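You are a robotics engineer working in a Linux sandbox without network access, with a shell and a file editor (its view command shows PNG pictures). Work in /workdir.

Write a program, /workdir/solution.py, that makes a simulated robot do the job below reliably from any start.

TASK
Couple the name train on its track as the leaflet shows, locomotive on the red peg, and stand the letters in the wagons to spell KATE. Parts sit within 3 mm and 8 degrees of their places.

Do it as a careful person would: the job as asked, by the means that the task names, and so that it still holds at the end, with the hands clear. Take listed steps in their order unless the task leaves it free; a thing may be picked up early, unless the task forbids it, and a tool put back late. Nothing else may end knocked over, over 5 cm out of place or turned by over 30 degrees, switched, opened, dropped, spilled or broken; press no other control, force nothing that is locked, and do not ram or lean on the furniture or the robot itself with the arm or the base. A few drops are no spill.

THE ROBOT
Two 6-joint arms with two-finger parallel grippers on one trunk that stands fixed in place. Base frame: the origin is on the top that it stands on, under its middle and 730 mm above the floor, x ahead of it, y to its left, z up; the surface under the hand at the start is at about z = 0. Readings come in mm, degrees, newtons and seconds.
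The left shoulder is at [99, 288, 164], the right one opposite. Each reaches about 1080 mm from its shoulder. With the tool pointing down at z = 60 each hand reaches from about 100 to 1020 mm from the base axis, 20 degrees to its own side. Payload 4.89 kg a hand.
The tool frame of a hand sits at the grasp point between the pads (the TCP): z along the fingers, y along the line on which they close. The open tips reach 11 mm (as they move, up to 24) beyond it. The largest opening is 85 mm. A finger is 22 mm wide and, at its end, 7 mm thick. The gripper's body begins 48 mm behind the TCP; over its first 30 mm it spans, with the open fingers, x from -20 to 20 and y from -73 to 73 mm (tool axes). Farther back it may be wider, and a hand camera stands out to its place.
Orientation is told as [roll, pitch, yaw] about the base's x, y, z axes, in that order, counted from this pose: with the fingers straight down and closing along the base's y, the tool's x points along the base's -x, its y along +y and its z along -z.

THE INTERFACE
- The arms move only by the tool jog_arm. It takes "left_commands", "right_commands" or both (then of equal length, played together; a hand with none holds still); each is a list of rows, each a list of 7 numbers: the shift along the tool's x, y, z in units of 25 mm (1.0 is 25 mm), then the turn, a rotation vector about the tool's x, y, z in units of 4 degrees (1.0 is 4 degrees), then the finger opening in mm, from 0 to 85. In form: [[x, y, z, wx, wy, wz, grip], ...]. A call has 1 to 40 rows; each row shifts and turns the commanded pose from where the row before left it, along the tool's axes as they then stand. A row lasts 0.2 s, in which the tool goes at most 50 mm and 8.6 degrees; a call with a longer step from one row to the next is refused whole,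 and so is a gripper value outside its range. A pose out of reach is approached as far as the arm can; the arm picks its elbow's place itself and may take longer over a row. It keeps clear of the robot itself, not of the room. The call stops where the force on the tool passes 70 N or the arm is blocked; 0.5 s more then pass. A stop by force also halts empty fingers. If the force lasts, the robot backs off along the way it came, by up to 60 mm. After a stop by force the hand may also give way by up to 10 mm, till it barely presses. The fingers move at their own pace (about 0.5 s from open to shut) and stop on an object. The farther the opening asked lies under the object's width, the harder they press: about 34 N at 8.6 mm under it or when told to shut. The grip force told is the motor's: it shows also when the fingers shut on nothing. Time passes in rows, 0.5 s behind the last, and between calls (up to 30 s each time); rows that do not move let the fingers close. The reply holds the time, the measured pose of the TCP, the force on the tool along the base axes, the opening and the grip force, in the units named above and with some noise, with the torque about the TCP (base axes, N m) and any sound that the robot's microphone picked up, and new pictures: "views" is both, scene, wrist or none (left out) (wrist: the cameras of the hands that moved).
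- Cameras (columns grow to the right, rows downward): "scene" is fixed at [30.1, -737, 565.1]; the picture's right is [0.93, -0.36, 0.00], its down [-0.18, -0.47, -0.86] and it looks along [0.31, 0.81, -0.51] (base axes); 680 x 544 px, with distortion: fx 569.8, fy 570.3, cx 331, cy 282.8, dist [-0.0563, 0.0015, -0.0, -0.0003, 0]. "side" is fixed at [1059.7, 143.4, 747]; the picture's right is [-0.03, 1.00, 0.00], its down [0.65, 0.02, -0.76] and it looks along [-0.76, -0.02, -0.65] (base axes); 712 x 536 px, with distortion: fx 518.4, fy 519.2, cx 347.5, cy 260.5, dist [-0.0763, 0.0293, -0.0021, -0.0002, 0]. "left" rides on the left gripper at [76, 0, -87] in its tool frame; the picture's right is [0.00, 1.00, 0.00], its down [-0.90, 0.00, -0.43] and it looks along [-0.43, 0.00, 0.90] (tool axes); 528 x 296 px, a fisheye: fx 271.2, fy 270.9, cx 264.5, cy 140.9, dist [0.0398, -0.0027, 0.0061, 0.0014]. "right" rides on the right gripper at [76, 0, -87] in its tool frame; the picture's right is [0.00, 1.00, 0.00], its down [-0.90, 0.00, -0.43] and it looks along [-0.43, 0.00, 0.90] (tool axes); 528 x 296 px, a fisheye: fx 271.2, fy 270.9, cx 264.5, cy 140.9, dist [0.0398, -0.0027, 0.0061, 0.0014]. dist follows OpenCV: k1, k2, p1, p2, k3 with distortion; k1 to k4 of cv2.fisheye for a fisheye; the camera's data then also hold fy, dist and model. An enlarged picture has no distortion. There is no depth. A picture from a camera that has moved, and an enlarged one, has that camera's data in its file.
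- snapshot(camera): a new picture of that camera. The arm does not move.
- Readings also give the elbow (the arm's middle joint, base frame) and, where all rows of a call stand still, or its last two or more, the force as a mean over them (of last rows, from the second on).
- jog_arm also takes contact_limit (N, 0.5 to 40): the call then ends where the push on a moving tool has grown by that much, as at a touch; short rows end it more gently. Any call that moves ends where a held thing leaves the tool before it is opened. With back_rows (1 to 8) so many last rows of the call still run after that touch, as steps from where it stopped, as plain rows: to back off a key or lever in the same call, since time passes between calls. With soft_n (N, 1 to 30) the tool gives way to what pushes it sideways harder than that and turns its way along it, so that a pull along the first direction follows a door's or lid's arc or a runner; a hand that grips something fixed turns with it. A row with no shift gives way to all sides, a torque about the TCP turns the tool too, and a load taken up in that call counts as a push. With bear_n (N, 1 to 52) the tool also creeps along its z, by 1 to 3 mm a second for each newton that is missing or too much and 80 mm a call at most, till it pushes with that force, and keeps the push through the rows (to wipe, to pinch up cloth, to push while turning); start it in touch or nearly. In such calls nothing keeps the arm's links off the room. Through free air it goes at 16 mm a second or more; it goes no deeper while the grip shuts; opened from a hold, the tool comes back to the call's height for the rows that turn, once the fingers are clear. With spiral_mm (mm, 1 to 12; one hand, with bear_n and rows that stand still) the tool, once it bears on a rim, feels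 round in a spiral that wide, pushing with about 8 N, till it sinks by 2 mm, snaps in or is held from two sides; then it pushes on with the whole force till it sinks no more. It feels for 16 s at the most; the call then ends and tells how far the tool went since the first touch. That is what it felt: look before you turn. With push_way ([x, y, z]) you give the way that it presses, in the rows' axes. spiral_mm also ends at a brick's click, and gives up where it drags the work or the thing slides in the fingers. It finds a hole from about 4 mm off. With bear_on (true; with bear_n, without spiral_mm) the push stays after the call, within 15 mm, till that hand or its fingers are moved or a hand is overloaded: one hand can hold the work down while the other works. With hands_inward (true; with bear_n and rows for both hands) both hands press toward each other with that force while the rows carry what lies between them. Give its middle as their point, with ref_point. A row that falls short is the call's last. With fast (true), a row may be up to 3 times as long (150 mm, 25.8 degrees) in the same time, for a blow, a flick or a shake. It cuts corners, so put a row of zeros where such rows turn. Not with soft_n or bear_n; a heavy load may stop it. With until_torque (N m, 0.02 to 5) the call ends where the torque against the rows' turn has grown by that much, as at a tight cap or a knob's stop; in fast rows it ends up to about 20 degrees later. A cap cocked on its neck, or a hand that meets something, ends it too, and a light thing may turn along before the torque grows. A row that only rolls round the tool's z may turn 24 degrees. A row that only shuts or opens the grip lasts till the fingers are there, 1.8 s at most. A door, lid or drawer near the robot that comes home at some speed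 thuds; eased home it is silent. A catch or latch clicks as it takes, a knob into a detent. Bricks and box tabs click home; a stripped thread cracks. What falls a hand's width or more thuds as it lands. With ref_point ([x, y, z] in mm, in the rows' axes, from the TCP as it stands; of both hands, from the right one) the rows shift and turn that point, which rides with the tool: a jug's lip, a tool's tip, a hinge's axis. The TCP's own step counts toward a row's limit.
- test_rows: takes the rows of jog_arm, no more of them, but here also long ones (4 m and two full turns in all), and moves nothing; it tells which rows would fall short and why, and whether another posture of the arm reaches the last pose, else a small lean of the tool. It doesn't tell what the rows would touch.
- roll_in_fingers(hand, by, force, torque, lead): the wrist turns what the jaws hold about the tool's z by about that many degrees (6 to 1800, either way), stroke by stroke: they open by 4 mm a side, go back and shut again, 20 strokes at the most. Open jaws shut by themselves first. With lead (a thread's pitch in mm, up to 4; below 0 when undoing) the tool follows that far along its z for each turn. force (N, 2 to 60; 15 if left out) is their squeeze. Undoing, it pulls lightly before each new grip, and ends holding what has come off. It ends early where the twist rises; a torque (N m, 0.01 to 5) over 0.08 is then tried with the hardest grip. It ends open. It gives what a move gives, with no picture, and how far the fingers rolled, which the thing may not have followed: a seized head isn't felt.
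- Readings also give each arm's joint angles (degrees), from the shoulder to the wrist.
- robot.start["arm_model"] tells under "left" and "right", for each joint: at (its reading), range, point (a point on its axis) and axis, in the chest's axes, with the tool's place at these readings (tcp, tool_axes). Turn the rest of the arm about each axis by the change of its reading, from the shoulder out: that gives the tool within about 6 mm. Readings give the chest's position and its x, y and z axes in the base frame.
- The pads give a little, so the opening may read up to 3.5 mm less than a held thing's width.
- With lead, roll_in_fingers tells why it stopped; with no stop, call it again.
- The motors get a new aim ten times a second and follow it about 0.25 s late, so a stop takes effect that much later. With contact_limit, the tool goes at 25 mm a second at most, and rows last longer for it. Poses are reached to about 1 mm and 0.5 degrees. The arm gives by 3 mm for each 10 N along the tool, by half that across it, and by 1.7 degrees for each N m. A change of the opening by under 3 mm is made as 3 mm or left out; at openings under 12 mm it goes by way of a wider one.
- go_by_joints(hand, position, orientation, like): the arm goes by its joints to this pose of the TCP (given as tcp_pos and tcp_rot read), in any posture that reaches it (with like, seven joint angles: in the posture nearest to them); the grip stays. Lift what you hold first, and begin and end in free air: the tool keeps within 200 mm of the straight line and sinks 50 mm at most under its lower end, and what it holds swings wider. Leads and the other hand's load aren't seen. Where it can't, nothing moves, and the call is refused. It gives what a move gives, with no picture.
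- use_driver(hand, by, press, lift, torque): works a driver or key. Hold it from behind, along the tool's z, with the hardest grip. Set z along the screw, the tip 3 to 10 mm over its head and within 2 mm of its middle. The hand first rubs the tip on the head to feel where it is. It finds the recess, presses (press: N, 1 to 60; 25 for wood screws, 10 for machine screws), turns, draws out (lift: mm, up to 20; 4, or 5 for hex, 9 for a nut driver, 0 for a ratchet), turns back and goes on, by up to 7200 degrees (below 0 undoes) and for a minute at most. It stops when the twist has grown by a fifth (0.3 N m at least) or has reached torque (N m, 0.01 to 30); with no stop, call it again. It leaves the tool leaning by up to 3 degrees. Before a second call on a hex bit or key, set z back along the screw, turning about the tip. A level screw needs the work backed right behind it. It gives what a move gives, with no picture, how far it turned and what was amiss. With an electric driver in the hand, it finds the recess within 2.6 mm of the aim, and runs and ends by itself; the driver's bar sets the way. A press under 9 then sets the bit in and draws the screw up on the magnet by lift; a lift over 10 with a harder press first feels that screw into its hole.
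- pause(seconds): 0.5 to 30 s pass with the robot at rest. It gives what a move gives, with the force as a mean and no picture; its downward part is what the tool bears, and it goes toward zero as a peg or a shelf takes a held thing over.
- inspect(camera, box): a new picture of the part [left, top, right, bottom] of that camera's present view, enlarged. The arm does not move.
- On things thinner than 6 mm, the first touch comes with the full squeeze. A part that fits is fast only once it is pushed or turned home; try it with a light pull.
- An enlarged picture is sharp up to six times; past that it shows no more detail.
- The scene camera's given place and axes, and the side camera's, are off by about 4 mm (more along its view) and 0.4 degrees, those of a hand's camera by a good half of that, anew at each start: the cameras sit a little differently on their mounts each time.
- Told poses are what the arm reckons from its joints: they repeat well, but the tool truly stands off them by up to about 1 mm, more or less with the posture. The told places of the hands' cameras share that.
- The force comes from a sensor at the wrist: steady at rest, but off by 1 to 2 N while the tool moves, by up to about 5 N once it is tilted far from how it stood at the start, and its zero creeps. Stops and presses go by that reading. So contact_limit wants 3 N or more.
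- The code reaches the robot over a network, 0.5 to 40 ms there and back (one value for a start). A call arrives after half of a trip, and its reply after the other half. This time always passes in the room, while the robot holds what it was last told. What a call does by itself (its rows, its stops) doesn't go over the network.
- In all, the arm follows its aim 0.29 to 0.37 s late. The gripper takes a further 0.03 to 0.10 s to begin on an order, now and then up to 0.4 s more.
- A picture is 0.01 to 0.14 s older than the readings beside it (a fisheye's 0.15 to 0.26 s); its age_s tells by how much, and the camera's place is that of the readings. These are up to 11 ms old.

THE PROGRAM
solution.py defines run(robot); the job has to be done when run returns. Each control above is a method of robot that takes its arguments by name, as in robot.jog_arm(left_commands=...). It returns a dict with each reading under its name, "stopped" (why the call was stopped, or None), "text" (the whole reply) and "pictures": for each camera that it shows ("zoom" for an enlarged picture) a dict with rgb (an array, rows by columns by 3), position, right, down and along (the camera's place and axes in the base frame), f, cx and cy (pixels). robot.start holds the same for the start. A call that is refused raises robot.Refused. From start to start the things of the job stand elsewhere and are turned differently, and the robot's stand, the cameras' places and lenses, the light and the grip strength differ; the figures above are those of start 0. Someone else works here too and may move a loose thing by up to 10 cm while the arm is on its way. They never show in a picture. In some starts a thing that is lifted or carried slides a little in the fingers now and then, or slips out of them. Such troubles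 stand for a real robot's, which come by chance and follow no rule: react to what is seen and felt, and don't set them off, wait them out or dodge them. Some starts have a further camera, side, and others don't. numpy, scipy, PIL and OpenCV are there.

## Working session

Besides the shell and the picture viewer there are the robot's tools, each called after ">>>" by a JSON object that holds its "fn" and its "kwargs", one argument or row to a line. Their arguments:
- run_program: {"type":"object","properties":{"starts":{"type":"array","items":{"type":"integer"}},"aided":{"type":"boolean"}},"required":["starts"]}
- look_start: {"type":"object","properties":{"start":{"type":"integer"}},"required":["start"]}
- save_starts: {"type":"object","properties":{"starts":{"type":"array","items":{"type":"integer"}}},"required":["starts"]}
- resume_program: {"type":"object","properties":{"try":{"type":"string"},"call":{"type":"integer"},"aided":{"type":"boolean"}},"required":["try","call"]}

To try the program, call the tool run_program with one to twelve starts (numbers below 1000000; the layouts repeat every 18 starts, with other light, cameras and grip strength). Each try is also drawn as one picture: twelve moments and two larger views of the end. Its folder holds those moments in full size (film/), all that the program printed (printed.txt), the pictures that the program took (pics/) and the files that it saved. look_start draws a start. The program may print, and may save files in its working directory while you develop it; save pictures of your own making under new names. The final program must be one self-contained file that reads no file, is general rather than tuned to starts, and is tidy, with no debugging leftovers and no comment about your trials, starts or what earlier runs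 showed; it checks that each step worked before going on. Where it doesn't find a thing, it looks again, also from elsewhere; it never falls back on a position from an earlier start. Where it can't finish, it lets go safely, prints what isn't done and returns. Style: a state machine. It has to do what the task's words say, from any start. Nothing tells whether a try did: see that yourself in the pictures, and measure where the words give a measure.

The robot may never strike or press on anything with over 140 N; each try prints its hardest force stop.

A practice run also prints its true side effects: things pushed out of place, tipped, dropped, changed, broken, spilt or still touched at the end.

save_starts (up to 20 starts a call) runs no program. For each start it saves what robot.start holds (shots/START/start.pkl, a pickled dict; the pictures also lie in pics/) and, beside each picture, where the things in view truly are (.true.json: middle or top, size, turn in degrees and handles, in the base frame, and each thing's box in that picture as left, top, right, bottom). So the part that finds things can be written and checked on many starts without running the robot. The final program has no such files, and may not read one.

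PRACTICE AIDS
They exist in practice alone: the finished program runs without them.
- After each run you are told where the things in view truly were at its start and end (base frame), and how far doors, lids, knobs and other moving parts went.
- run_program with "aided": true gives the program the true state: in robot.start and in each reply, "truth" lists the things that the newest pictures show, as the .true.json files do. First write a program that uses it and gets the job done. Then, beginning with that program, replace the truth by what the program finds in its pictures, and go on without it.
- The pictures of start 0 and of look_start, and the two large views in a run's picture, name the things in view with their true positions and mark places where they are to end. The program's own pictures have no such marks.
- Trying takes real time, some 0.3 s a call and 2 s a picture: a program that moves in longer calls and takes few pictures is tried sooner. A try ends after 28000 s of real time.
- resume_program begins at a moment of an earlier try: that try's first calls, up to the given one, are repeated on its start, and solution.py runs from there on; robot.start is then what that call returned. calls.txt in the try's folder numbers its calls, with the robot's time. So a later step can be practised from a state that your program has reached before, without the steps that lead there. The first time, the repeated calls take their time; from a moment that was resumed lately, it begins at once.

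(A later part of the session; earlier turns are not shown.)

```bash
cd /workdir; cat src/e_cell.py
```

```text
# ------------------------------------------------------------------------------------- train

STEPS = ['locomotive'] + ['wagon'] * len(WORD) + list(WORD)
TRACK_SLACK = [1.5, 1.5, 0.7, 0.15, 0.1, 0.25]
PLAY = [2.5, 0.7, 0.3, 0.4, 0.3, 1.2]
SEATED = spread_of([1.5, 1.5, 1.5, 2, 2, 2])


class Train:
    """The track and the parts that are in their places on it, by the number of their step."""

    def __init__(self, track):
        self.track, self.anchor, self.parts = track, track.pose, {}

    @staticmethod
    def step_before(step):
        """The step whose part the one of this step is joined to; below zero for the track."""
        return step - (len(WORD) if STEPS[step] in WORD else 1)

    def is_ready_for(self, step):
        return step not in self.parts and (step == 0 or self.step_before(step) in self.parts)

    def goal(self, step):
        """Where the part of a step belongs: on the track with its ring on the last peg, or in its wagon's slot."""
        support = self.parts.get(self.step_before(step))
        if STEPS[step] in WORD:
            return support.pose @ pose(SLOT_FLOOR * Z)
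        ring = np.array([TRACK_PEG + 2 * sum(HITCH[kind] for kind in STEPS[:step]), 0, GROOVE_FLOOR])
        if support:
            peg_at = apply(inverse(self.track.pose) @ support.pose, HITCH[support.kind] * X)
            ring[:2] = np.clip(ring[0], peg_at[0] - 0.3, peg_at[0] + 0.3), peg_at[1] / 2
        return self.track.pose @ pose(ring + HITCH[STEPS[step]] * X)

    def is_home(self, step, part):
        return within(self.goal(step), part.pose, 2.0 if part.kind in HITCH else 3.5, 5)

    def move_to(self, where):
        """Takes the track, with all that is on it, to be at this pose."""
        change = where @ inverse(self.track.pose)
        for thing in (self.track, *self.parts.values()):
            thing.pose = change @ thing.pose

    def sight(self, view, step):
        """Measures the track and what the part of this step is joined to; tells whether they are as known."""
        axes, before = self.anchor[:3, :3], self.step_before(step)
        seen = view.fit(self.track, spread_of(TRACK_SLACK, axes), self.anchor)
        found = seen.merit > GOOD_ENOUGH
        if found:
            self.move_to(seen.pose)
        if before in self.parts:
            support = self.parts[before]
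            seen = view.fit(support, spread_of(PLAY, axes), self.goal(before))
            if seen.merit > GOOD_ENOUGH:
                # The track's long edges do not tell where along it the camera is, but a vehicle does.
                self.move_to(shifted(self.track.pose, axes[:, 0] * (axes[:, 0] @ (seen.middle - support.middle))))
                support.pose = seen.pose
            found = seen.merit > GOOD_ENOUGH or found and seen.shown < 0.3
        return found

    def shows_home(self, view, step, part):
        """Whether the picture shows this part in the place of this step, and the right way round."""
        view.blockers.append(part)
        self.sight(view, step)
        seen = view.fit(part, SEATED, self.goal(step))
        from_the_side = abs(unit(view.eye - seen.middle) @ seen.pose[:3, 1]) > 0.25
        if seen.merit < PLAIN or (from_the_side and part.kind not in TWO_FACED
                                  and view.fit(part, SEATED, seen.half_turned()).merit > seen.merit + 0.05):
            return False
        part.pose = seen.pose
        return self.is_home(step, part)

    def take_out(self, step):
        """Strikes a part from the train, with all that is joined to it; returns these parts."""
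        joined = [later for later in self.parts if self.step_before(later) == step]
        return [self.parts.pop(step)] + [part for later in joined for part in self.take_out(later)]


# --------------------------------------------------------------------------------- workplace

TRAVEL_HEIGHT = 92.0
ALL_ROUND = np.arange(0, 360, 30)
FIRST_VIEWS = [(445, 0), (215, 0), (215, 210), (445, 210), (445, 420), (215, 420),
               (445, -210), (215, -210), (215, -420), (445, -420)]
FURTHER_VIEWS = list(itertools.product((100, 330, 570), range(-525, 526, 210)))
SPOTS = list(itertools.product(range(180, 560, 30), range(-420, 421, 30)))


class Workplace:
    """What is known of the table, and how the hands get about on it without touching anything."""

    def __init__(self, robot):
        self.hands = [Hand(robot, side) for side in ('left', 'right')]
        self.leaflet = self.train = None
        self.loose = []
        self.clutter = {}
        self.used_eyes = []

    @property
    def fixtures(self):
        train = [self.train.track, *self.train.parts.values()] if self.train else []
        return train + ([self.leaflet] if self.leaflet else [])

    @property
    def time(self):
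        return max(hand.time for hand in self.hands)

    @property
    def loads(self):
        return [hand.load for hand in self.hands if hand.load]

    @property
    def loose_parts(self):
        return [thing for thing in self.loose if thing.kind in STEPS]

    def other(self, hand):
        return self.hands[hand is self.hands[0]]

    def room(self, hand, tool, opening, load=(), absent=None, handled=None):
        """How much more room than it needs the arm has at this pose, with the other arm at rest.

        load holds the balls of what is carried, in the tool's frame. The absent thing counts as gone,
        and the fingers may touch the handled one.
        """
        posture = hand.linkage.posture(tool)
        if posture is None:
            return -np.inf
        fingers, palm = carried(tool, np.vstack([finger_balls(round(opening)), *load])), carried(tool, PALM_BALLS)
        gripper, arm = np.vstack([fingers, palm]), np.vstack([palm, posture.wrist, posture.forearm])
        rooms = [room_between(gripper, posture.root) - 22, room_between(posture.wrist, posture.root) - 30,
                 room_between(np.vstack([fingers, arm]), self.other(hand).balls_at_rest) - 25,
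                 room_between(gripper, posture.forearm), (arm[:, 2] - arm[:, 3]).min() - BOARD_HEIGHT - 4]
        for thing in self.fixtures + self.loose:
            if thing is not absent:
                rooms.append(thing.room_to(arm) - (9 if thing is self.leaflet else 6))
                if thing is not handled:
                    rooms.append(thing.room_to(fingers) - (5 if thing is self.leaflet else 1))
        return min(rooms)

    def ways(self, hand, start, goal, opening, load=(), absent=None):
        """Clear paths that rise from start, cross above the parts and come down on the goal, the lowest first."""
        def raised(tool, height):
            balls = carried(tool, np.vstack([finger_balls(round(opening)), PALM_BALLS, *load]))
            return shifted(tool, max(0.0, height - (balls[:, 2] - balls[:, 3]).min()) * Z)

        def is_clear(path, least, load):
            return all(self.room(hand, tool, opening, load, absent) >= least for tool in path)

        if hand.linkage.posture(goal) is None:
            return
        leaving, arriving = (min(0.0, self.room(hand, tool, opening, (), absent) - 1) for tool in (start, goal))
        for extra, detour in ((8, False), (50, False), (130, False), (8, True), (220, False), (50, True), (320, False)):
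            up, over = raised(start, TRAVEL_HEIGHT + extra), raised(goal, TRAVEL_HEIGHT + extra)
            stations = [up, hand.halfway, over] if detour else [up, over]
            cross = [tool for a, b in zip(stations, stations[1:]) for tool in hand.linkage.route(a, b)]
            rise, sink = line(start, up), line(over, goal)
            if (all(raised(tool, TRAVEL_HEIGHT)[2, 3] == tool[2, 3] for tool in cross)
                    and is_clear(cross, min(leaving, arriving), load) and is_clear(rise, leaving, ()) and is_clear(sink, arriving, ())):
                yield rise + [up] + cross + [over] + sink

    def travel(self, hand, goal):
        """Takes the hand to the goal; tells whether there was a way."""
        other = self.other(hand)
        if goal is not hand.rest:
            self.park(other)
        load = [carried(inverse(hand.tool), hand.load.balls)] if hand.load else []
        for path in itertools.islice(self.ways(hand, hand.aim, goal, max(hand.width, hand.opening), load), 4):
            apart = min(room_between(hand.balls(tool), other.balls(other.tool)) for tool in path[::-2])
            if apart > 10 and hand.reaches(path):
                if not hand.follow(path):
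                    raise Mishap('the arm was stopped on its way')
                return True
        return False

    def park(self, hand):
        if not within(hand.tool, hand.rest, 10, 10) and not self.travel(hand, hand.rest):
            raise Mishap(f'the {hand.side} arm finds no way to its rest')

    def view(self, hand, target, radius):
        postures = filter(None, (each.linkage.posture(each.tool) for each in self.hands))
        return hand.view(target, radius, [Screen(posture.root) for posture in postures] + self.fixtures + self.loads)

    def look(self, target, radius, distance, slant, bearings=ALL_ROUND, hands=None):
        """Goes to see the target from one of these bearings, by choice from a new place; returns a View or None."""
        def hand_effort(hand):
            at_rest = within(hand.tool, hand.rest, 10, 10)
            return np.linalg.norm(target - hand.linkage.foot) + 250 * at_rest + 1000 * bool(hand.load)

        def tool_effort(tool):
            used = sum(np.linalg.norm(eye - (tool @ hand.mount)[:3, 3]) < 50 for eye in self.used_eyes)
            return hand.linkage.effort(hand.aim, tool) + angle_between(tool[:3, 2], -Z) / 4 + 50 * used

        for hand in hands or sorted(self.hands, key=hand_effort):
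            directions = [turn(Z, bearing) @ turn(Y, slant) @ -Z for bearing in bearings]
            tools = [hand.aiming_at(target, direction, distance, over) for direction in directions for over in (False, True)]
            tools = (tool for tool in sorted(tools, key=tool_effort) if self.sees(hand, tool, target))
            for tool in itertools.islice(tools, 5):
                if self.travel(hand, tool):
                    if not hand.load and hand.opening < WIDE_OPEN:
                        hand.grip(WIDE_OPEN)
                    self.used_eyes.append((hand.tool @ hand.mount)[:3, 3])
                    return self.view(hand, target, radius)
        return None

    def sees(self, hand, tool, target):
        """Whether the hand has room at this pose, and a free sight of the target from there."""
        if self.room(hand, tool, WIDE_OPEN) < 12:
            return False
        sight = beads((tool @ hand.mount)[:3, 3], target, 10, 20)
        arms = np.vstack([hand.linkage.posture(tool).root, self.other(hand).balls_at_rest])
        return room_between(sight, arms) > 0 and not (self.leaflet and self.leaflet.room_to(sight) < 0)

    def overlook(self, place, slant):
        """Takes note of all that lies round this place on the table; returns the View or None."""
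        view = self.look(np.r_[place, 20.0], 175, 450, slant)
        if view:
            self.take_note(view)
            self.clutter.update(view.clutter(SPOTS, 48))
        return view

    def take_note(self, view, sought=None):
        """Brings the list of loose things up to date with a picture, in which the sought one ought to show."""
        shown = [thing for thing in self.loose if thing is sought or view.shows(thing.corners).mean() > 0.9]
        self.loose = [thing for thing in self.loose if thing not in shown]
        again = [view.find(thing, [thing.pose], 8, LOOSE / 4, 1) for thing in shown]
        found = [thing for kind in (*HITCH, *LETTER_PAINTS) for thing in view.discover(kind)]
        for thing in sorted(found + again, key=lambda thing: -thing.merit):
            rivals = [old for old in self.loose if coincide(old, thing) or old.kind == thing.kind != 'wagon']
            if thing.merit > 0.7 * GOOD_ENOUGH and self.is_loose(thing) and all(old.merit < thing.merit for old in rivals):
                self.loose = [old for old in self.loose if old not in rivals] + [thing]

    def is_loose(self, thing):
        parts = self.train.parts.values() if self.train else []
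        return not any(coincide(thing, part) for part in (*parts, *self.loads))

    def topmost(self, part):
        """The loose part that has to be lifted off this one first, else this one itself."""
        for _ in STEPS:
            above = np.insert(apply(part.pose, part.shape.edges) + 6 * Z, 3, 0.0, axis=1)
            part = next((thing for thing in self.loose_parts if thing is not part and thing.room_to(above) < -1.2), part)
        return part

    def avoid(self, place):
        self.clutter = {spot: clutter for spot, clutter in self.clutter.items() if np.linalg.norm(spot - place[:2]) > 70}

    def free_spots(self, near):
        """Places on the table that looked bare and have room round them, the best first."""
        spots = [spot for spot, clutter in self.clutter.items() if clutter < 0.03
                 and all(thing.room_to(np.array([[*spot, 25, 35]])) > 30 for thing in self.fixtures + self.loose)]
        return sorted(spots, key=lambda spot: np.linalg.norm(spot - near[:2]) + 1e4 * self.clutter[spot])


def coincide(a, b):
    """Whether two sightings are so near that they cannot be two things."""
    return np.linalg.norm(a.middle - b.middle) < (23 if (a.kind in HITCH) == (b.kind in HITCH) else 12)


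# ---------------------------------------------------------------------------------- planning

HOVER = 55.0
MOST_LEAN = 64.0


@dataclass
class Plan:
    """How a part is moved: to its place in the train, or first to the pose called stop."""
    hand: Hand
    grasp: Grasp
    stop: np.ndarray = None


class Planner:
    """Chooses the hand and the grasp for a part; tried lists (where the part lay, grasp) of earlier plans."""

    def __init__(self, place, part, tried):
        self.place, self.part, self.dead_ends = place, part, Counter()
        self.tried = [grasp for middle, grasp in tried if grasp and np.linalg.norm(middle - part.middle) < 15]

    def plan(self, goal):
        """A way to the goal, else to a stop from which it can be reached; with no goal, to any free spot."""
        picks = self.picks(self.part.pose, self.part)
        direct = [] if goal is None else self.direct(picks, goal)
        for plan in itertools.chain(direct, itertools.islice(self.indirect(picks, goal), 60)):
            if self.can_do(plan, goal if plan.stop is None else plan.stop):
                return plan
            self.dead_ends[plan.hand, plan.grasp] += 1
        return None

    def picks(self, where, handled=None):
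        """The hands and grasps that have room at the part in this pose, with what speaks against each."""
        picks = []
        for hand, grasp in itertools.product(self.place.hands, GRASPS[self.part.kind]):
            room = self.room_at(hand, grasp, where, grasp.opening, handled)
            if room >= 0:
                likeness = sum(abs(old.tool[:3, 1] @ grasp.tool[:3, 1]) + (old is grasp) for old in self.tried)
                cost = grasp.cost + 1.7 * likeness + 2 * max(0, 1 - room / 8)
                picks.append((cost + self.strain(hand, where @ grasp.tool), hand, grasp))
        return sorted(picks, key=lambda pick: pick[0])

    def room_at(self, hand, grasp, where, opening, handled=None):
        """The least room that the hand has in coming to the part in this pose and closing on it."""
        tool = where @ grasp.tool
        tips, bottom = carried(tool, finger_balls(grasp.width)), apply(where, self.part.shape.corners)[:, 2].min()
        if angle_between(tool[:3, 2], -Z) > MOST_LEAN or (tips[:, 2] - tips[:, 3]).min() < bottom + 0.5:
            return -np.inf
        room = np.inf
        for back, width in ((0, grasp.width), (0, opening), (HOVER / 2, opening), (HOVER, opening)):
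            if room >= 0:
                room = min(room, self.place.room(hand, backed(tool, back), width, (), None if handled else self.part, handled))
        return room

    @staticmethod
    def strain(hand, tool):
        return 6 * max(0, hand.linkage.posture(tool).stretch - 0.6) + max(0, angle_between(tool[:3, 2], -Z) - 25) / 20

    def fits(self, hand, grasp, where):
        """Whether the hand has room to put the part down at this pose and to let go."""
        return self.room_at(hand, grasp, where, grasp.width + 10) >= 0

    def direct(self, picks, goal):
        picks = [(cost + self.strain(hand, goal @ grasp.tool), hand, grasp) for cost, hand, grasp in picks if self.fits(hand, grasp, goal)]
        return [Plan(hand, grasp) for _, hand, grasp in sorted(picks, key=lambda pick: pick[0])[:12]]

    def stops(self, where, picks, spots, most_tilt):
        """For the part in this pose: lists of plans that put it on one of the spots, the most upright first."""
        shape = self.part.shape
        for up in (up for up in shape.rests if angle_between(up, Z) < most_tilt):
            level = swing(where[:3, :3] @ up, Z) @ where[:3, :3]
            suited = [(hand, grasp) for _, hand, grasp in picks if angle_between(grasp.tool[:3, 2], -up) < MOST_LEAN]
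            for spot, yaw in itertools.product(spots, (0, 45, -45, 90, -90, 135, -135, 180)):
                rotation = turn(Z, yaw) @ level
                stop = pose(np.r_[spot, 0] - rotation @ shape.middle, rotation)
                stop[2, 3] -= apply(stop, shape.corners)[:, 2].min()
                promising = [pick for pick in suited if self.dead_ends[pick] < 3][:10]
                plans = (Plan(hand, grasp, stop) for hand, grasp in promising if self.fits(hand, grasp, stop))
                if plans := list(itertools.islice(plans, 2)):
                    yield plans

    def indirect(self, picks, goal=None):
        """Plans that put the part on a free spot: upright if it can be, else nearer to that, else as it lies."""
        part = self.part
        spots = self.place.free_spots(part.middle if goal is None else (part.middle + goal[:3, 3]) / 2)[:12]
        for plans in self.stops(part.pose, picks, spots, part.tilt + 30):
            if goal is None or self.leads_on(plans[0].stop, goal):
                yield from plans

    def leads_on(self, stop, goal):
        """Whether the part can be taken from this stop to its goal, or at least be turned toward upright."""
        picks, there = self.picks(stop), Thing(self.part.kind, stop)
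        return (any(self.fits(hand, grasp, goal) for _, hand, grasp in picks)
                or any(self.stops(stop, picks, [there.middle[:2]], there.tilt - 30)))

    def can_do(self, plan, where):
        """Whether there are ways to the part and on from there, and the arm reaches all along them."""
        hand, grasp, part = plan.hand, plan.grasp, self.part
        at_part, at_end = part.pose @ grasp.tool, where @ grasp.tool
        above, load = backed(at_part, HOVER), [carried(inverse(at_part), part.balls)]
        there = next(self.place.ways(hand, hand.aim, above, grasp.opening), None)
        onward = there and next(self.place.ways(hand, at_part, at_end, grasp.width, load, part), None)
        if not onward:
            return False
        self.place.park(self.place.other(hand))
        return hand.reaches(there + line(above, at_part) + onward)
```

```bash
cd /workdir; cat src/f_job.py; cat dev/trace.py; cat dev/build.sh dev/t.sh dev/m.sh dev/r.sh dev/ed.py dev/rep.py
```

```text
# --------------------------------------------------------------------------------------- job

MOST_STATES = 500
MOST_SECONDS = 2400
TRIES_PER_STEP = 12
SEARCHES_PER_STEP = 3
SIDES = np.array([50, 70, 110, 130, 230, 250, 290, 310])
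GRIPPED = [0.8, 0.5, 2, 1.2, 1, 1]
TWISTED = [6, 0.5, 6, 3, 12, 1.5]
LOWERINGS = [((0, 0), 9), ((0, 0), 14), ((1, 0), 14), ((-1, 0), 14), ((0, 0.9), 14), ((0, -0.9), 14)]


class Job:
    """The state machine. Each state is a method that returns the next one."""

    def __init__(self, robot):
        self.robot, self.place = robot, Workplace(robot)
        self.step = self.part = self.plan = None
        self.origin = self.last_seen = self.reading = None
        self.tries, self.searches = Counter(), Counter()
        self.tried, self.handled, self.troubles = [], {}, {}
        self.setbacks, self.inspected = 0, False

    @property
    def train(self):
        return self.place.train

    def run(self):
        state = self.begin
        for _ in range(MOST_STATES):
            try:
                state = state()
            except (Mishap, self.robot.Refused) as mishap:
                self.troubles[self.step] = str(mishap)
                state = self.begin if self.step is None else self.recover
            if not state:
                return
        self.finish()

    def start_over(self, trouble):
        """Notes why this try at the part came to nothing."""
        self.troubles[self.step] = trouble
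        self.tried.append((self.part.middle, None))
        return self.choose

    # Getting to know the table

    def begin(self):
        """Lifts the hands above all that stands on the table."""
        self.tries[None] += 1
        if self.tries[None] > SEARCHES_PER_STEP:
            return self.finish
        for hand in self.place.hands:
            hand.follow(line(hand.aim, shifted(hand.aim, max(0.0, 400 - hand.aim[2, 3]) * Z)))
        return self.survey if self.place.leaflet else self.find_leaflet

    def find_leaflet(self):
        """Finds the leaflet's stand, which the arms have to keep clear of."""
        best = Thing('leaflet', None)
        for y, slant in ((0, 40), (-120, 32), (120, 32), (-300, 36), (300, 36)):
            view = self.place.look(np.array([590.0, y, 110]), 330, 600, slant, (180, 165, 195))
            if view:
                poses = [pose((x, y + aside, 0), turn(Z, yaw))
                         for x in range(400, 651, 30) for aside in range(-200, 201, 50) for yaw in range(-120, -55, 5)]
                best = best_of([best, view.find(Thing('leaflet', None), poses, 30, LEVEL)])
            if best.merit > 0.6:
                break
        self.place.leaflet = best if best.merit > 0.3 else None
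        return self.survey

    def survey(self):
        """Looks over the table for the parts and the track."""
        views = (self.place.overlook(spot, 18) for spot in FIRST_VIEWS)
        track = best_of(track for view in views if view for track in view.discover('track'))
        if not track:
            return self.find_track
        self.place.train = Train(track)
        return self.calibrate

    def find_track(self):
        """Looks for the track all over the table; what is on it is taken to have moved with it."""
        for spot in views_round(self.train.track.landmark if self.train else np.array(FIRST_VIEWS[0])):
            view = self.place.overlook(spot, 28)
            track = view and best_of(view.discover('track'))
            if track:
                self.place.train = self.train or Train(track)
                self.train.move_to(track.pose)
                self.place.loose = list(filter(self.place.is_loose, self.place.loose))
                return self.calibrate
        raise Mishap('the track was not found')

    def calibrate(self):
        """Has each hand look at the red peg from four sides, to learn how its camera sits."""
        track, found = self.train.track, False
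        for hand in self.place.hands[::-1]:
            looks = []
            for bearing in (0, 90, 180, 270):
                view = self.look_at_peg(bearing + np.array([-20, 0, 20]), [hand])
                seen = view and view.find(track, [track.pose], 12, spread_of([20, 20, 6, 1, 1, 3]), 1)
                if seen and seen.merit > 0.45:
                    looks.append((view.camera, seen))
            if looks:
                self.train.move_to(hand.calibrate(track, looks))
                self.train.anchor, found = track.pose, True
        if not found:
            raise Mishap('the track is not where it was')
        return self.inspect if self.train.parts else self.choose

    def look_at_peg(self, bearings=ALL_ROUND, hands=None):
        return self.place.look(apply(self.train.track.pose, (TRACK_PEG + 25, 0, 14)), 70, 230, 24, bearings, hands)

    # Fetching a part

    def choose(self):
        """Takes up the first step that is not done, with the likeliest part for it or with one that is in its way."""
        if self.place.loads:
            return self.resume
        steps = [step for step in range(len(STEPS)) if self.train.is_ready_for(step)
                 and self.tries[step] < TRIES_PER_STEP and self.searches[step] < SEARCHES_PER_STEP]
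        if not steps or self.place.time > MOST_SECONDS:
            return self.finish if self.inspected else self.inspect
        self.step = steps[0]
        self.tries[self.step] += 1
        self.part = min(self.candidates(), key=self.awkwardness, default=None)
        if not self.part:
            return self.search
        if not self.seems_home():
            self.part = self.place.topmost(self.in_the_way() or self.part)
        return self.examine

    def in_the_way(self):
        """Another loose part that lies in the place of this step, if there is one."""
        place = Thing(STEPS[self.step], self.train.goal(self.step)).balls
        return next((thing for thing in self.place.loose_parts if thing is not self.part and thing.room_to(place) < 1), None)

    def candidates(self):
        return [thing for thing in self.place.loose if thing.kind == STEPS[self.step]]

    def awkwardness(self, part):
        failures = sum(np.linalg.norm(middle - part.middle) < 15 for middle, _ in self.tried)
        distance = np.linalg.norm(part.middle - self.train.goal(self.step)[:3, 3])
        return distance + 200 * failures + 1500 * max(0, 0.55 - part.merit)

    def search(self):
        """Looks over the table again, beginning where the part was last seen."""
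        for spot in views_round(self.train.track.middle if self.last_seen is None else self.last_seen):
            self.place.overlook(spot, 22 + 6 * self.searches[self.step])
            if any(thing.merit > GOOD_ENOUGH for thing in self.candidates()):
                return self.choose
        self.searches[self.step] += 1
        self.troubles[self.step] = 'the part was not found'
        return self.choose

    def examine(self):
        """Looks at the part and its neighbours from near by, if it can from before one of its sides."""
        old, self.last_seen = self.part, self.part.middle
        bearings = old.heading + SIDES if old.tilt < 45 else ALL_ROUND
        view = self.place.look(old.middle, 105, 280, 36, bearings) or self.place.look(old.middle, 105, 330, 20)
        if not view:
            return self.start_over('no hand finds a way to look at the part')
        self.place.take_note(view, old)
        part = best_of(thing for thing in self.place.loose if thing.kind == old.kind and coincide(thing, old))
        if not part or part.merit < GOOD_ENOUGH:
            return self.start_over('the part is no longer where it was')
        self.part = part
        self.settle_reading()
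        return self.accept if self.seems_home() and self.train.shows_home(view, self.step, part) else self.make_plan

    def settle_reading(self):
        """A and T look the same from both sides; they are taken to face the way that K did, or as they were left."""
        part = self.part
        if part.kind == 'K' and self.reading is None:
            self.reading = part.pose
        elif part.kind in TWO_FACED:
            known = self.handled[part.kind].pose if part.kind in self.handled else self.reading
            if known is not None and part.pose[:3, 0] @ known[:3, 0] < 0:
                part.pose = part.half_turned()

    def seems_home(self):
        return self.part.kind == STEPS[self.step] and within(self.train.goal(self.step), self.part.pose, 5, 8)

    def can_go_home(self):
        return self.part.kind == STEPS[self.step] and self.train.is_ready_for(self.step) and not self.in_the_way()

    def make_plan(self):
        """Finds a hand and a grasp that take the part to its place, else to where it can be taken anew."""
        self.plan = Planner(self.place, self.part, self.tried).plan(self.train.goal(self.step) if self.can_go_home() else None)
        if not self.plan:
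            return self.start_over('no hand finds a way to take the part')
        self.tried.append((self.part.middle, self.plan.grasp))
        return self.pick

    def pick(self):
        """Looks once more from just above the part, takes it, and lifts it."""
        hand, grasp, part = self.plan.hand, self.plan.grasp, self.part
        hand.opening = grasp.opening
        if not self.place.travel(hand, backed(part.pose @ grasp.tool, HOVER)):
            return self.start_over('the hand finds no way to the part')
        view = self.place.view(hand, part.middle, 1.3 * part.shape.radius)
        seen = view.find(part, [part.pose, part.half_turned()] if part.kind == 'wagon' else [part.pose], 10, LOOSE / 4, 2)
        if seen.merit < GOOD_ENOUGH or not within(seen.pose, part.pose, 7, 8):
            return self.start_over('the part is no longer where it was')
        joined = view.fit(part, part.spread + ARM_ERROR)
        part.pose = (joined if joined.merit > seen.merit - 0.06 else seen).pose
        self.origin, self.setbacks, self.inspected = part.pose, 0, False

        tool = part.pose @ grasp.tool
        if hand.feel_to(backed(tool, 35), 5) > 2 or hand.feel_to(tool, 2.5) > 2.5:
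            raise Mishap('the fingers met something on their way to the part')
        hand.grip(0.0)
        if abs(hand.width - grasp.width) > 4:
            raise Mishap('the fingers did not close on the part as meant')
        hand.take(part, inverse(grasp.tool))
        self.place.loose.remove(part)
        self.handled[part.kind] = part
        short = hand.feel_to(shifted(hand.aim, 14 * (part.pose[:3, 2] if part.tilt < 12 else Z)), 3, 15)
        self.check_load()
        if short > 5:
            self.release(hand)
            return self.start_over('the part did not come free')
        return self.put_in_place if self.plan.stop is None else self.set_down

    # Putting it down

    def has_load(self):
        return bool(self.place.loads) and abs(self.plan.hand.width - self.plan.grasp.width) < 5

    def check_load(self):
        if not self.has_load():
            raise Mishap('the part has left the fingers')

    def sight_load(self, view):
        """Measures how the part sits in the fingers: as it was gripped, or slid down, or twisted."""
        hand, part = self.plan.hand, self.part
        self.check_load()
        axes, gripped = hand.tool[:3, :3], hand.tool @ inverse(self.plan.grasp.tool)
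        seen = max((view.fit(part, spread_of(GRIPPED, axes), shifted(gripped, -slide * Z)) for slide in (0, 3.5, 7)),
                   key=lambda thing: thing.merit - 0.015 * gap(thing.pose, part.pose)[0])
        poses = [nudged(gripped, np.r_[depth * axes[:, 2], pitch * axes[:, 1]], part.landmark)
                 for pitch in range(-30, 31, 6) for depth in (0, 6)]
        twisted = view.find(part, poses, 10, spread_of(TWISTED, axes), 5)
        # A letter in its usual grip is seen edge on, where a wrong pose can match nearly as well.
        if twisted.merit > seen.merit + (0.3 if self.plan.grasp.width < 10 else 0.08):
            seen = twisted
        if seen.merit > GOOD_ENOUGH:
            hand.take(part, inverse(hand.tool) @ seen.pose)

    def sight_joint(self):
        """Measures the held part and its place in one picture."""
        joint = apply(self.train.goal(self.step), (-HITCH[self.part.kind] / 2, 0, 15) if self.part.kind in HITCH else (0, 0, 5))
        view = self.place.view(self.plan.hand, (joint + self.part.middle) / 2, 62)
        self.sight_load(view)
        if not self.train.sight(view, self.step):
            raise Mishap('the train is not where it was')

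    def tool_for(self, where, height):
        """The tool pose that holds the part so far above this pose."""
        return shifted(where @ inverse(self.plan.hand.hold), height * Z)

    def tool_over_goal(self, offset, height):
        return self.tool_for(self.train.goal(self.step) @ pose((*offset, 0)), height)

    def put_in_place(self):
        """Lines the part up over its place and lowers it by feel, until it is seen to be home."""
        hand = self.plan.hand
        behind = (6, 0) if self.part.kind in HITCH else (0, 0)
        if not self.place.travel(hand, self.tool_over_goal(behind, 40)):
            raise Mishap('the hand finds no way to the train')
        self.sight_joint()
        self.line_up(behind, 1)
        for nudge, force in LOWERINGS:
            self.line_up(nudge, 3)
            hand.feel_to(shifted(hand.aim, (self.tool_over_goal(nudge, -1.5) - hand.tool)[2, 3] * Z), 1.2, force)
            self.sight_joint()
            if self.train.is_home(self.step, self.part):
                return self.let_go
            hand.follow(line(hand.aim, shifted(hand.aim, (self.tool_over_goal(nudge, 13) - hand.tool)[2, 3] * Z), 3))
            self.sight_joint()
        raise Mishap('the part does not go into its place')

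    def line_up(self, offset, moves):
        """Brings the part to just above its place, looking anew after each move."""
        hand = self.plan.hand
        for _ in range(moves):
            above = self.tool_over_goal(offset, 13)
            if np.linalg.norm((above - hand.tool)[:2, 3]) < 0.55 and within(above, hand.tool, 2, 0.8):
                return
            if hand.feel_to(above @ inverse(hand.tool) @ hand.aim, 4) > 3:
                raise Mishap('the part met something above its place')
            self.sight_joint()

    def let_go(self):
        """Lets go, and sees that the part stays where it belongs."""
        hand, part = self.plan.hand, self.part
        self.release(hand)
        view = self.place.view(hand, part.middle, 70)
        return self.accept if self.train.shows_home(view, self.step, part) else self.start_over('the part did not stay in its place')

    def accept(self):
        self.place.loose.remove(self.part)
        self.train.parts[self.step] = self.part
        self.tried, self.place.used_eyes, self.last_seen = [], [], None
        return self.choose

    def set_down(self):
        """Puts the part on the table: where it was planned, else on any free spot, else where it came from."""
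        hand = self.plan.hand
        others = Planner(self.place, self.part, []).indirect([(0, hand, self.plan.grasp)])
        stops = itertools.chain([] if self.setbacks else [self.plan.stop],
                                (plan.stop for plan in itertools.islice(others, 24)), [self.origin])
        stop = next((stop for stop in stops if self.place.travel(hand, self.tool_for(stop, BOARD_HEIGHT + 25))), None)
        if stop is None:
            raise Mishap('the hand finds no way to a free spot')
        self.sight_load(self.place.view(hand, self.part.middle, 1.3 * self.part.shape.radius))
        if hand.feel_to(self.tool_for(stop, BOARD_HEIGHT + 5), 4) > 3:
            self.place.avoid(self.part.middle)
            raise Mishap('the part met something above a free spot')
        hand.feel_to(self.tool_for(stop, -3), 1.2, 4)
        self.check_load()
        self.release(hand)
        return self.choose

    def release(self, hand):
        """Opens the fingers a little and draws them back."""
        part, hand.load = hand.load, None
        if part:
            part.merit, self.last_seen = 1.0, part.middle
            self.place.loose.append(part)
        hand.grip(min(max(hand.width + 10, hand.opening), WIDE_OPEN))
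        hand.feel_to(backed(hand.aim, 50), 5, 15)

    # Setting things right, and ending

    def recover(self):
        """Frees the hands after a mishap."""
        near_train = fallen = False
        for hand in self.place.hands:
            hand.follow([hand.aim])
            if hand.tool[2, 3] < 400 and self.train.track.room_to(np.array([[*hand.tool[:2, 3], 10, 50]])) < 0:
                near_train, self.last_seen = True, hand.tool[:3, 3]
            if hand.load and not self.has_load():
                fallen, self.last_seen, hand.load = True, hand.tool[:3, 3], None
            if hand.tool[2, 3] < TRAVEL_HEIGHT + 20:
                if hand.load:
                    hand.feel_to(shifted(hand.aim, 30 * Z), 5, 15)
                else:
                    self.release(hand)
        return self.look_round if near_train or fallen else self.choose

    def look_round(self):
        """Takes note of what lies where the mishap was, and farther off until a fallen part is found."""
        for spot in views_round(self.last_seen)[:5]:
            self.place.overlook(spot, 22)
            things = [*self.place.loose, *self.place.loads, *self.train.parts.values()]
            if sum(thing.kind == self.part.kind and thing.merit > GOOD_ENOUGH for thing in things) >= STEPS.count(self.part.kind):
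                break
        return self.inspect if self.train.track.room_to(np.array([[*self.last_seen[:2], 10, 80]])) < 0 else self.choose

    def resume(self):
        """Goes on with a part that is still in hand: to its place once more, else to a free spot."""
        self.setbacks += 1
        if self.setbacks == 1 and self.plan.stop is None and self.can_go_home():
            return self.put_in_place
        return self.set_down if self.setbacks < 6 else self.finish

    def inspect(self):
        """Looks at the track and at each part of the train; what is not in its place counts as loose again."""
        views = (self.look_at_peg() for _ in range(3))
        if not any(self.train.sight(view, 0) for view in views if view):
            return self.find_track
        for step, part in sorted(self.train.parts.items()):
            views = (self.place.look(part.middle, 70, 260, 35, part.heading + SIDES) for _ in range(3))
            if step in self.train.parts and not any(self.train.shows_home(view, step, part) for view in views if view):
                self.place.loose += self.train.take_out(step)
                self.troubles[step] = 'the part is not in its place'
        self.inspected = True
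        return self.choose

    def finish(self):
        """Puts down what is still held, takes the hands away, and tells what is not done."""
        for hand in sorted(self.place.hands, key=lambda hand: hand.tool[2, 3]):
            with contextlib.suppress(Mishap, self.robot.Refused):
                if hand.load:
                    hand.feel_to(shifted(hand.aim, -hand.load.corners[:, 2].min() * Z), 2, 5)
                    self.release(hand)
                self.place.park(hand)
        for step, kind in enumerate(STEPS):
            if not self.train or step not in self.train.parts:
                name = f'wagon {step}' if kind == 'wagon' else f'letter {kind}' if kind in WORD else kind
                print(f'Not done: {name}:', self.troubles.get(step if self.train else None, 'an earlier step was not done'))


def best_of(things):
    return max(things, key=lambda thing: thing.merit, default=None)


def views_round(place):
    """This place, then all places from which the table is looked over, the nearest first."""
    return [place[:2], *sorted(FIRST_VIEWS + FURTHER_VIEWS, key=lambda spot: np.linalg.norm(spot - place[:2]))]


def run(robot):
    Job(robot).run()


# ---- dev tracing
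import time as _time, pickle as _pickle, sys as _sys
DEV_SECONDS, DEV_EXTRA = 1300, 14
DEV_LETGO = (0.35, 0.5, 4)  # chance per carry of a vehicle, of a letter, and most times: practice of the recovery
np.set_printoptions(suppress=True, linewidth=200)
_T = dict(n=0, t=0.0, view=None, items=[], log=open('trace.txt', 'w'), truth=None, t0=_time.time())
def _log(*a):
    print(f"[{_T['t']:.0f}]", *a, file=_T['log'], flush=True)
def _desc(t):
    R = t.pose[:3, :3]
    return f"{t.kind} {t.middle.round(1)} yaw {np.degrees(np.arctan2(R[1,0],R[0,0])):.1f} tilt {t.tilt:.1f}"
def _flush():
    v = _T['view']
    if v is None: return
    im = cv2.resize(v._rgb, None, fx=1.5, fy=1.5, interpolation=cv2.INTER_CUBIC)
    for kind, p, known, text in _T['items']:
        t = Thing(kind, p)
        P = apply(p, t.shape.edges[t.shape.edges_from(apply(inverse(p), v.eye))])
        keep = v.blockers; v.blockers = [Thing(b.kind, q, b.shape) for b, q in v._blockers if b is not known] + v._screens
        for u in v.project(P[v.shows(P)]):
            cv2.circle(im, tuple(((u + .5) * 24 - 8).astype(int)), 12, (255, 0, 255), -1, cv2.LINE_AA, 4)
        v.blockers = keep
        cv2.putText(im, text, tuple((v.project(t.landmark) * 1.5).clip(30, 700).astype(int)), 0, 0.7, (255, 255, 0), 2)
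    cv2.imwrite(f"v{v._n:03d}.jpg", im[:, :, ::-1], [cv2.IMWRITE_JPEG_QUALITY, 85])
    _T['view'], _T['items'] = None, []
def _wrap(cls, name, after):
    f = getattr(cls, name)
    def g(self, *a, **k):
        r = f(self, *a, **k); after(self, r, *a, **k); return r
    g.__name__ = name; setattr(cls, name, g)
def _view_init(self, r, picture, camera, blockers=()):
    _flush(); _T['n'] += 1; self._n = _T['n']; self._rgb = picture['rgb']; _T['view'] = self
    self._screens = [b for b in blockers if isinstance(b, Screen)]; blockers = [b for b in blockers if not isinstance(b, Screen)]; self._blockers = [(b, b.pose.copy()) for b in blockers]
    _pickle.dump(dict(png=cv2.imencode('.png', picture['rgb'])[1], f=picture['f'], cx=picture['cx'], cy=picture['cy'], camera=camera, width=_T.get('width'),
                      blockers=[(b.kind, b.pose) for b in blockers], state=_T.get('state'), part=_T['job'].part and (_T['job'].part.kind, _T['job'].part.pose), hold=_T['job'].plan and inverse(_T['job'].plan.grasp.tool), tool=_T.get('tool'), step=_T['job'].step), open(f"v{self._n:03d}.pkl", 'wb'))
    _log('  view', self._n)
_wrap(View, '__init__', _view_init)
_depth = [0]
def _traced(name):
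    f = getattr(View, name)
    def g(self, known, *a, **k):
        _depth[0] += 1
        try: r = f(self, known, *a, **k)
        finally: _depth[0] -= 1
        if not _depth[0]:
            if known.pose is not None:
                ref = a[1] if name == 'fit' and len(a) > 1 else known.pose
                _log(f'    {name} {known.kind} s{r.merit:.2f} sh{r.shown:.2f} d', to_twist(inverse(ref) @ r.pose).round(2))
                _T['items'] = [i for i in _T['items'] if i[2] is not known]
            elif r.merit > 0.3: _log(f'    seen {_desc(r)} s{r.merit:.2f} sh{r.shown:.2f}')
            if known.pose is not None or r.merit > 0.3: _T['items'].append((known.kind, r.pose, known, f'{r.merit:.2f}'))
        return r
    setattr(View, name, g)
_traced('fit'); _traced('find')
_wrap(Hand, 'feel_to', lambda s, r, goal, *a, **k: _log(f'  feel {s.side} to {goal[:3,3].round(1)} off {(s.tool-goal)[:3,3].round(1)} F {_T["F"][s.side]}'))
_wrap(Hand, 'grip', lambda s, r, o: _log(f'  grip {o:.0f} -> {s.width} F {_T["F"][s.side]}'))
_wrap(Hand, 'reaches', lambda s, r, p: r or _log('  unreachable', s.side, p[-1][:3, 3].round(), _T['text'][:110]))
_wrap(Workplace, 'travel', lambda s, r, h, g, *a, **k: _log(f'  travel {h.side} {g[:3,3].round()} tilt {angle_between(g[:3,2],-Z):.0f} {r}'))
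_cal = Hand.calibrate
def _calibrate(self, track, looks):
    m = self.mount; r = _cal(self, track, looks); _log('  mount', self.side, len(looks), to_twist(inverse(m) @ self.mount).round(2), self.offset.round(1), _desc(Thing('track', r))); return r
Hand.calibrate = _calibrate
_hv = Hand.view
def _hand_view(self, *a, **k):
    _T['width'] = self.width; _T['tool'] = self.tool; return _hv(self, *a, **k)
Hand.view = _hand_view
_wrap(Train, 'is_home', lambda s, r, step, part: gap(s.goal(step), part.pose)[0] > 30 or _log('  home?', r, part.kind, to_twist(inverse(s.goal(step)) @ part.pose).round(2)))
def _so(s, r, trouble): print(f"[{_T['t']:.0f}] over step {s.step}: {trouble}"); _log('  OVER', trouble)
_wrap(Job, 'start_over', _so)
def _state(name):
    f = getattr(Job, name)
    def g(self):
        _T['state'] = name; _T['job'] = self
        extra = ''
        if name in ('examine', 'make_plan'): extra = _desc(self.part)
        if name == 'pick':
            G = self.plan.grasp; extra = f"{self.plan.hand.side} w{G.width} o{G.opening} cost {G.cost:.1f} z {G.tool[:3,2].round(2)} x {G.tool[:3,0].round(2)} stop {None if self.plan.stop is None else self.plan.stop[:3,3].round()}"
        if name in ('recover', 'search', 'find_track', 'set_down') or name == 'begin' and self.troubles: extra = self.troubles.get(self.step, ''); print(f"[{_T['t']:.0f}] {name} step {self.step}: {extra}")
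        _log(name.upper(), f'step {self.step} call {_T.get("calls")}', extra)
        if name == 'choose' and (_T['t'] > DEV_SECONDS or sum(self.tries.values()) - 1 - len(self.train.parts) > DEV_EXTRA): print('dev abort'); return None
        return f(self)
    g.__name__ = name; setattr(Job, name, g)
for _n in ('begin find_leaflet survey calibrate choose search examine make_plan pick put_in_place set_down let_go accept recover look_round inspect resume finish find_track').split():
    if hasattr(Job, _n): _state(_n)
def _let_go(robot, k):
    job = _T['job']
    if 'rng' not in _T: _T['rng'] = np.random.default_rng(int(robot.start['pictures']['scene']['rgb'].sum())); _T['lets'] = 0
    if _T.get('state') != 'put_in_place' or 'contact_limit' in k or not job.place.loads or _T.get('carry') is job.plan: return None
    key = job.plan.hand.side + '_commands'
    if key not in k or len(k[key]) < 8: return None
    _T['carry'] = job.plan
    if _T['lets'] >= DEV_LETGO[2] or _T['rng'].random() >= DEV_LETGO[job.part.kind in WORD]: return None
    _T['lets'] += 1
    rows = [list(r) for r in k[key][:_T['rng'].integers(3, len(k[key]) - 1)]]
    for r in rows[-2:]: r[6] = min(job.plan.grasp.width + 25, 85)
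    robot.jog_arm(**{key: rows})
    r = dict(robot.jog_arm(**{key: [[0] * 7]})); r['stopped'] = 'practice: let go'
    print(f"[{_T['t']:.0f}] practice let go of {job.part.kind} at", r[job.plan.hand.side + '_tcp_pos'])
    return r
class _Robot:
    def __init__(self, robot): self._r = robot; self.start = robot.start; self.Refused = robot.Refused
    def __getattr__(self, name):
        def call(**k):
            _T['calls'] = _T.get('calls', 0) + 1
            r = _let_go(self._r, k) if name == 'jog_arm' else None
            r = r or getattr(self._r, name)(**k)
            _T['t'] = r.get('time_s', _T['t']); _T['text'] = r['text']
            if 'left_ft_force' in r: _T['F'] = {s: r[s + '_ft_force'] for s in ('left', 'right')}
            if r['stopped']: _log('  STOPPED', r['stopped'][:150])
            snd = [f'{a}: {b}' for a, b in r.items() if 'sound' in a or 'heard' in a or 'microphone' in a]
            if snd: _log('  SOUND', snd)
            return r
        return call
_run = run
def run(robot):
    try:
        _run(_Robot(robot))
    finally:
        _flush(); j = _T['job']
#!/bin/sh
cd /workdir && cat src/a_geometry.py src/b_parts.py src/c_vision.py src/d_arm.py src/e_cell.py src/f_job.py "$@" > solution.py && python3 -c "import solution" && wc -l solution.py
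#!/bin/sh
# t.sh run t0 t1 [exclude-regex]
awk -v a=$2 -v b=$3 '{t=substr($1,2)+0} t>=a && t<=b' /workdir/runs/$1/trace.txt | grep -v "${4:-seen }" | cut -c1-${W:-135}
#!/bin/sh
# m.sh run cols size n n n -> dev/a.png
r=$1; c=$2; z=$3; shift 3
python3 - "$r" "$c" "$z" "$@" <<'PY'
import sys, cv2, numpy as np
r,c,z=sys.argv[1],int(sys.argv[2]),int(sys.argv[3]); ims=[]
for n in sys.argv[4:]:
    rr=r
    if ':' in n: s,n=n.split(':'); rr=r.split('_')[0]+'_start'+s
    im=cv2.resize(cv2.imread(f'/workdir/runs/{rr}/v{int(n):03d}.jpg'),(z,z),interpolation=cv2.INTER_AREA); cv2.putText(im,n,(5,20),0,0.7,(0,255,0),2); ims.append(im)
while len(ims)%c: ims.append(ims[0]*0)
cv2.imwrite('/workdir/dev/a.png',np.vstack([np.hstack(ims[i:i+c]) for i in range(0,len(ims),c)]))
PY
#!/bin/sh
# r.sh script args...
cd /workdir; f=$1; shift
python3 -c "import sys; sys.path.insert(0,'dev'); exec(compile(open('dev/$f').read(),'$f','exec'))" "$@"
def sub(p, *pairs):
    s=open(p).read()
    for a,b in pairs:
        assert s.count(a)==1, (p, s.count(a), a[:70])
        s=s.replace(a,b)
    open(p,'w').write(s)
def between(p,a,b):
    s=open(p).read(); i=s.index(a); return s[i:s.index(b,i)] if b else s[i:]
import sys; sys.path.insert(0,'dev')
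from common import *
g=load('a_geometry.py','b_parts.py','c_vision.py','d_arm.py','e_cell.py','f_job.py'); globals().update(g)
np.set_printoptions(suppress=True,linewidth=200)
def rec(run,n): return pickle.load(open(f'runs/{run}/v{n:03d}.pkl','rb'))
def view_of(d,blockers=None):
    pic=dict(rgb=cv2.imdecode(d['png'],1),f=d['f'],cx=d['cx'],cy=d['cy'])
    B=[Thing(k,p,hand_body(d['width']) if k=='hand' else None) for k,p in d['blockers']]
    v=View(pic,d['camera'],B if blockers is None else B[:1]+blockers); v.rgb=pic['rgb']; return v
```

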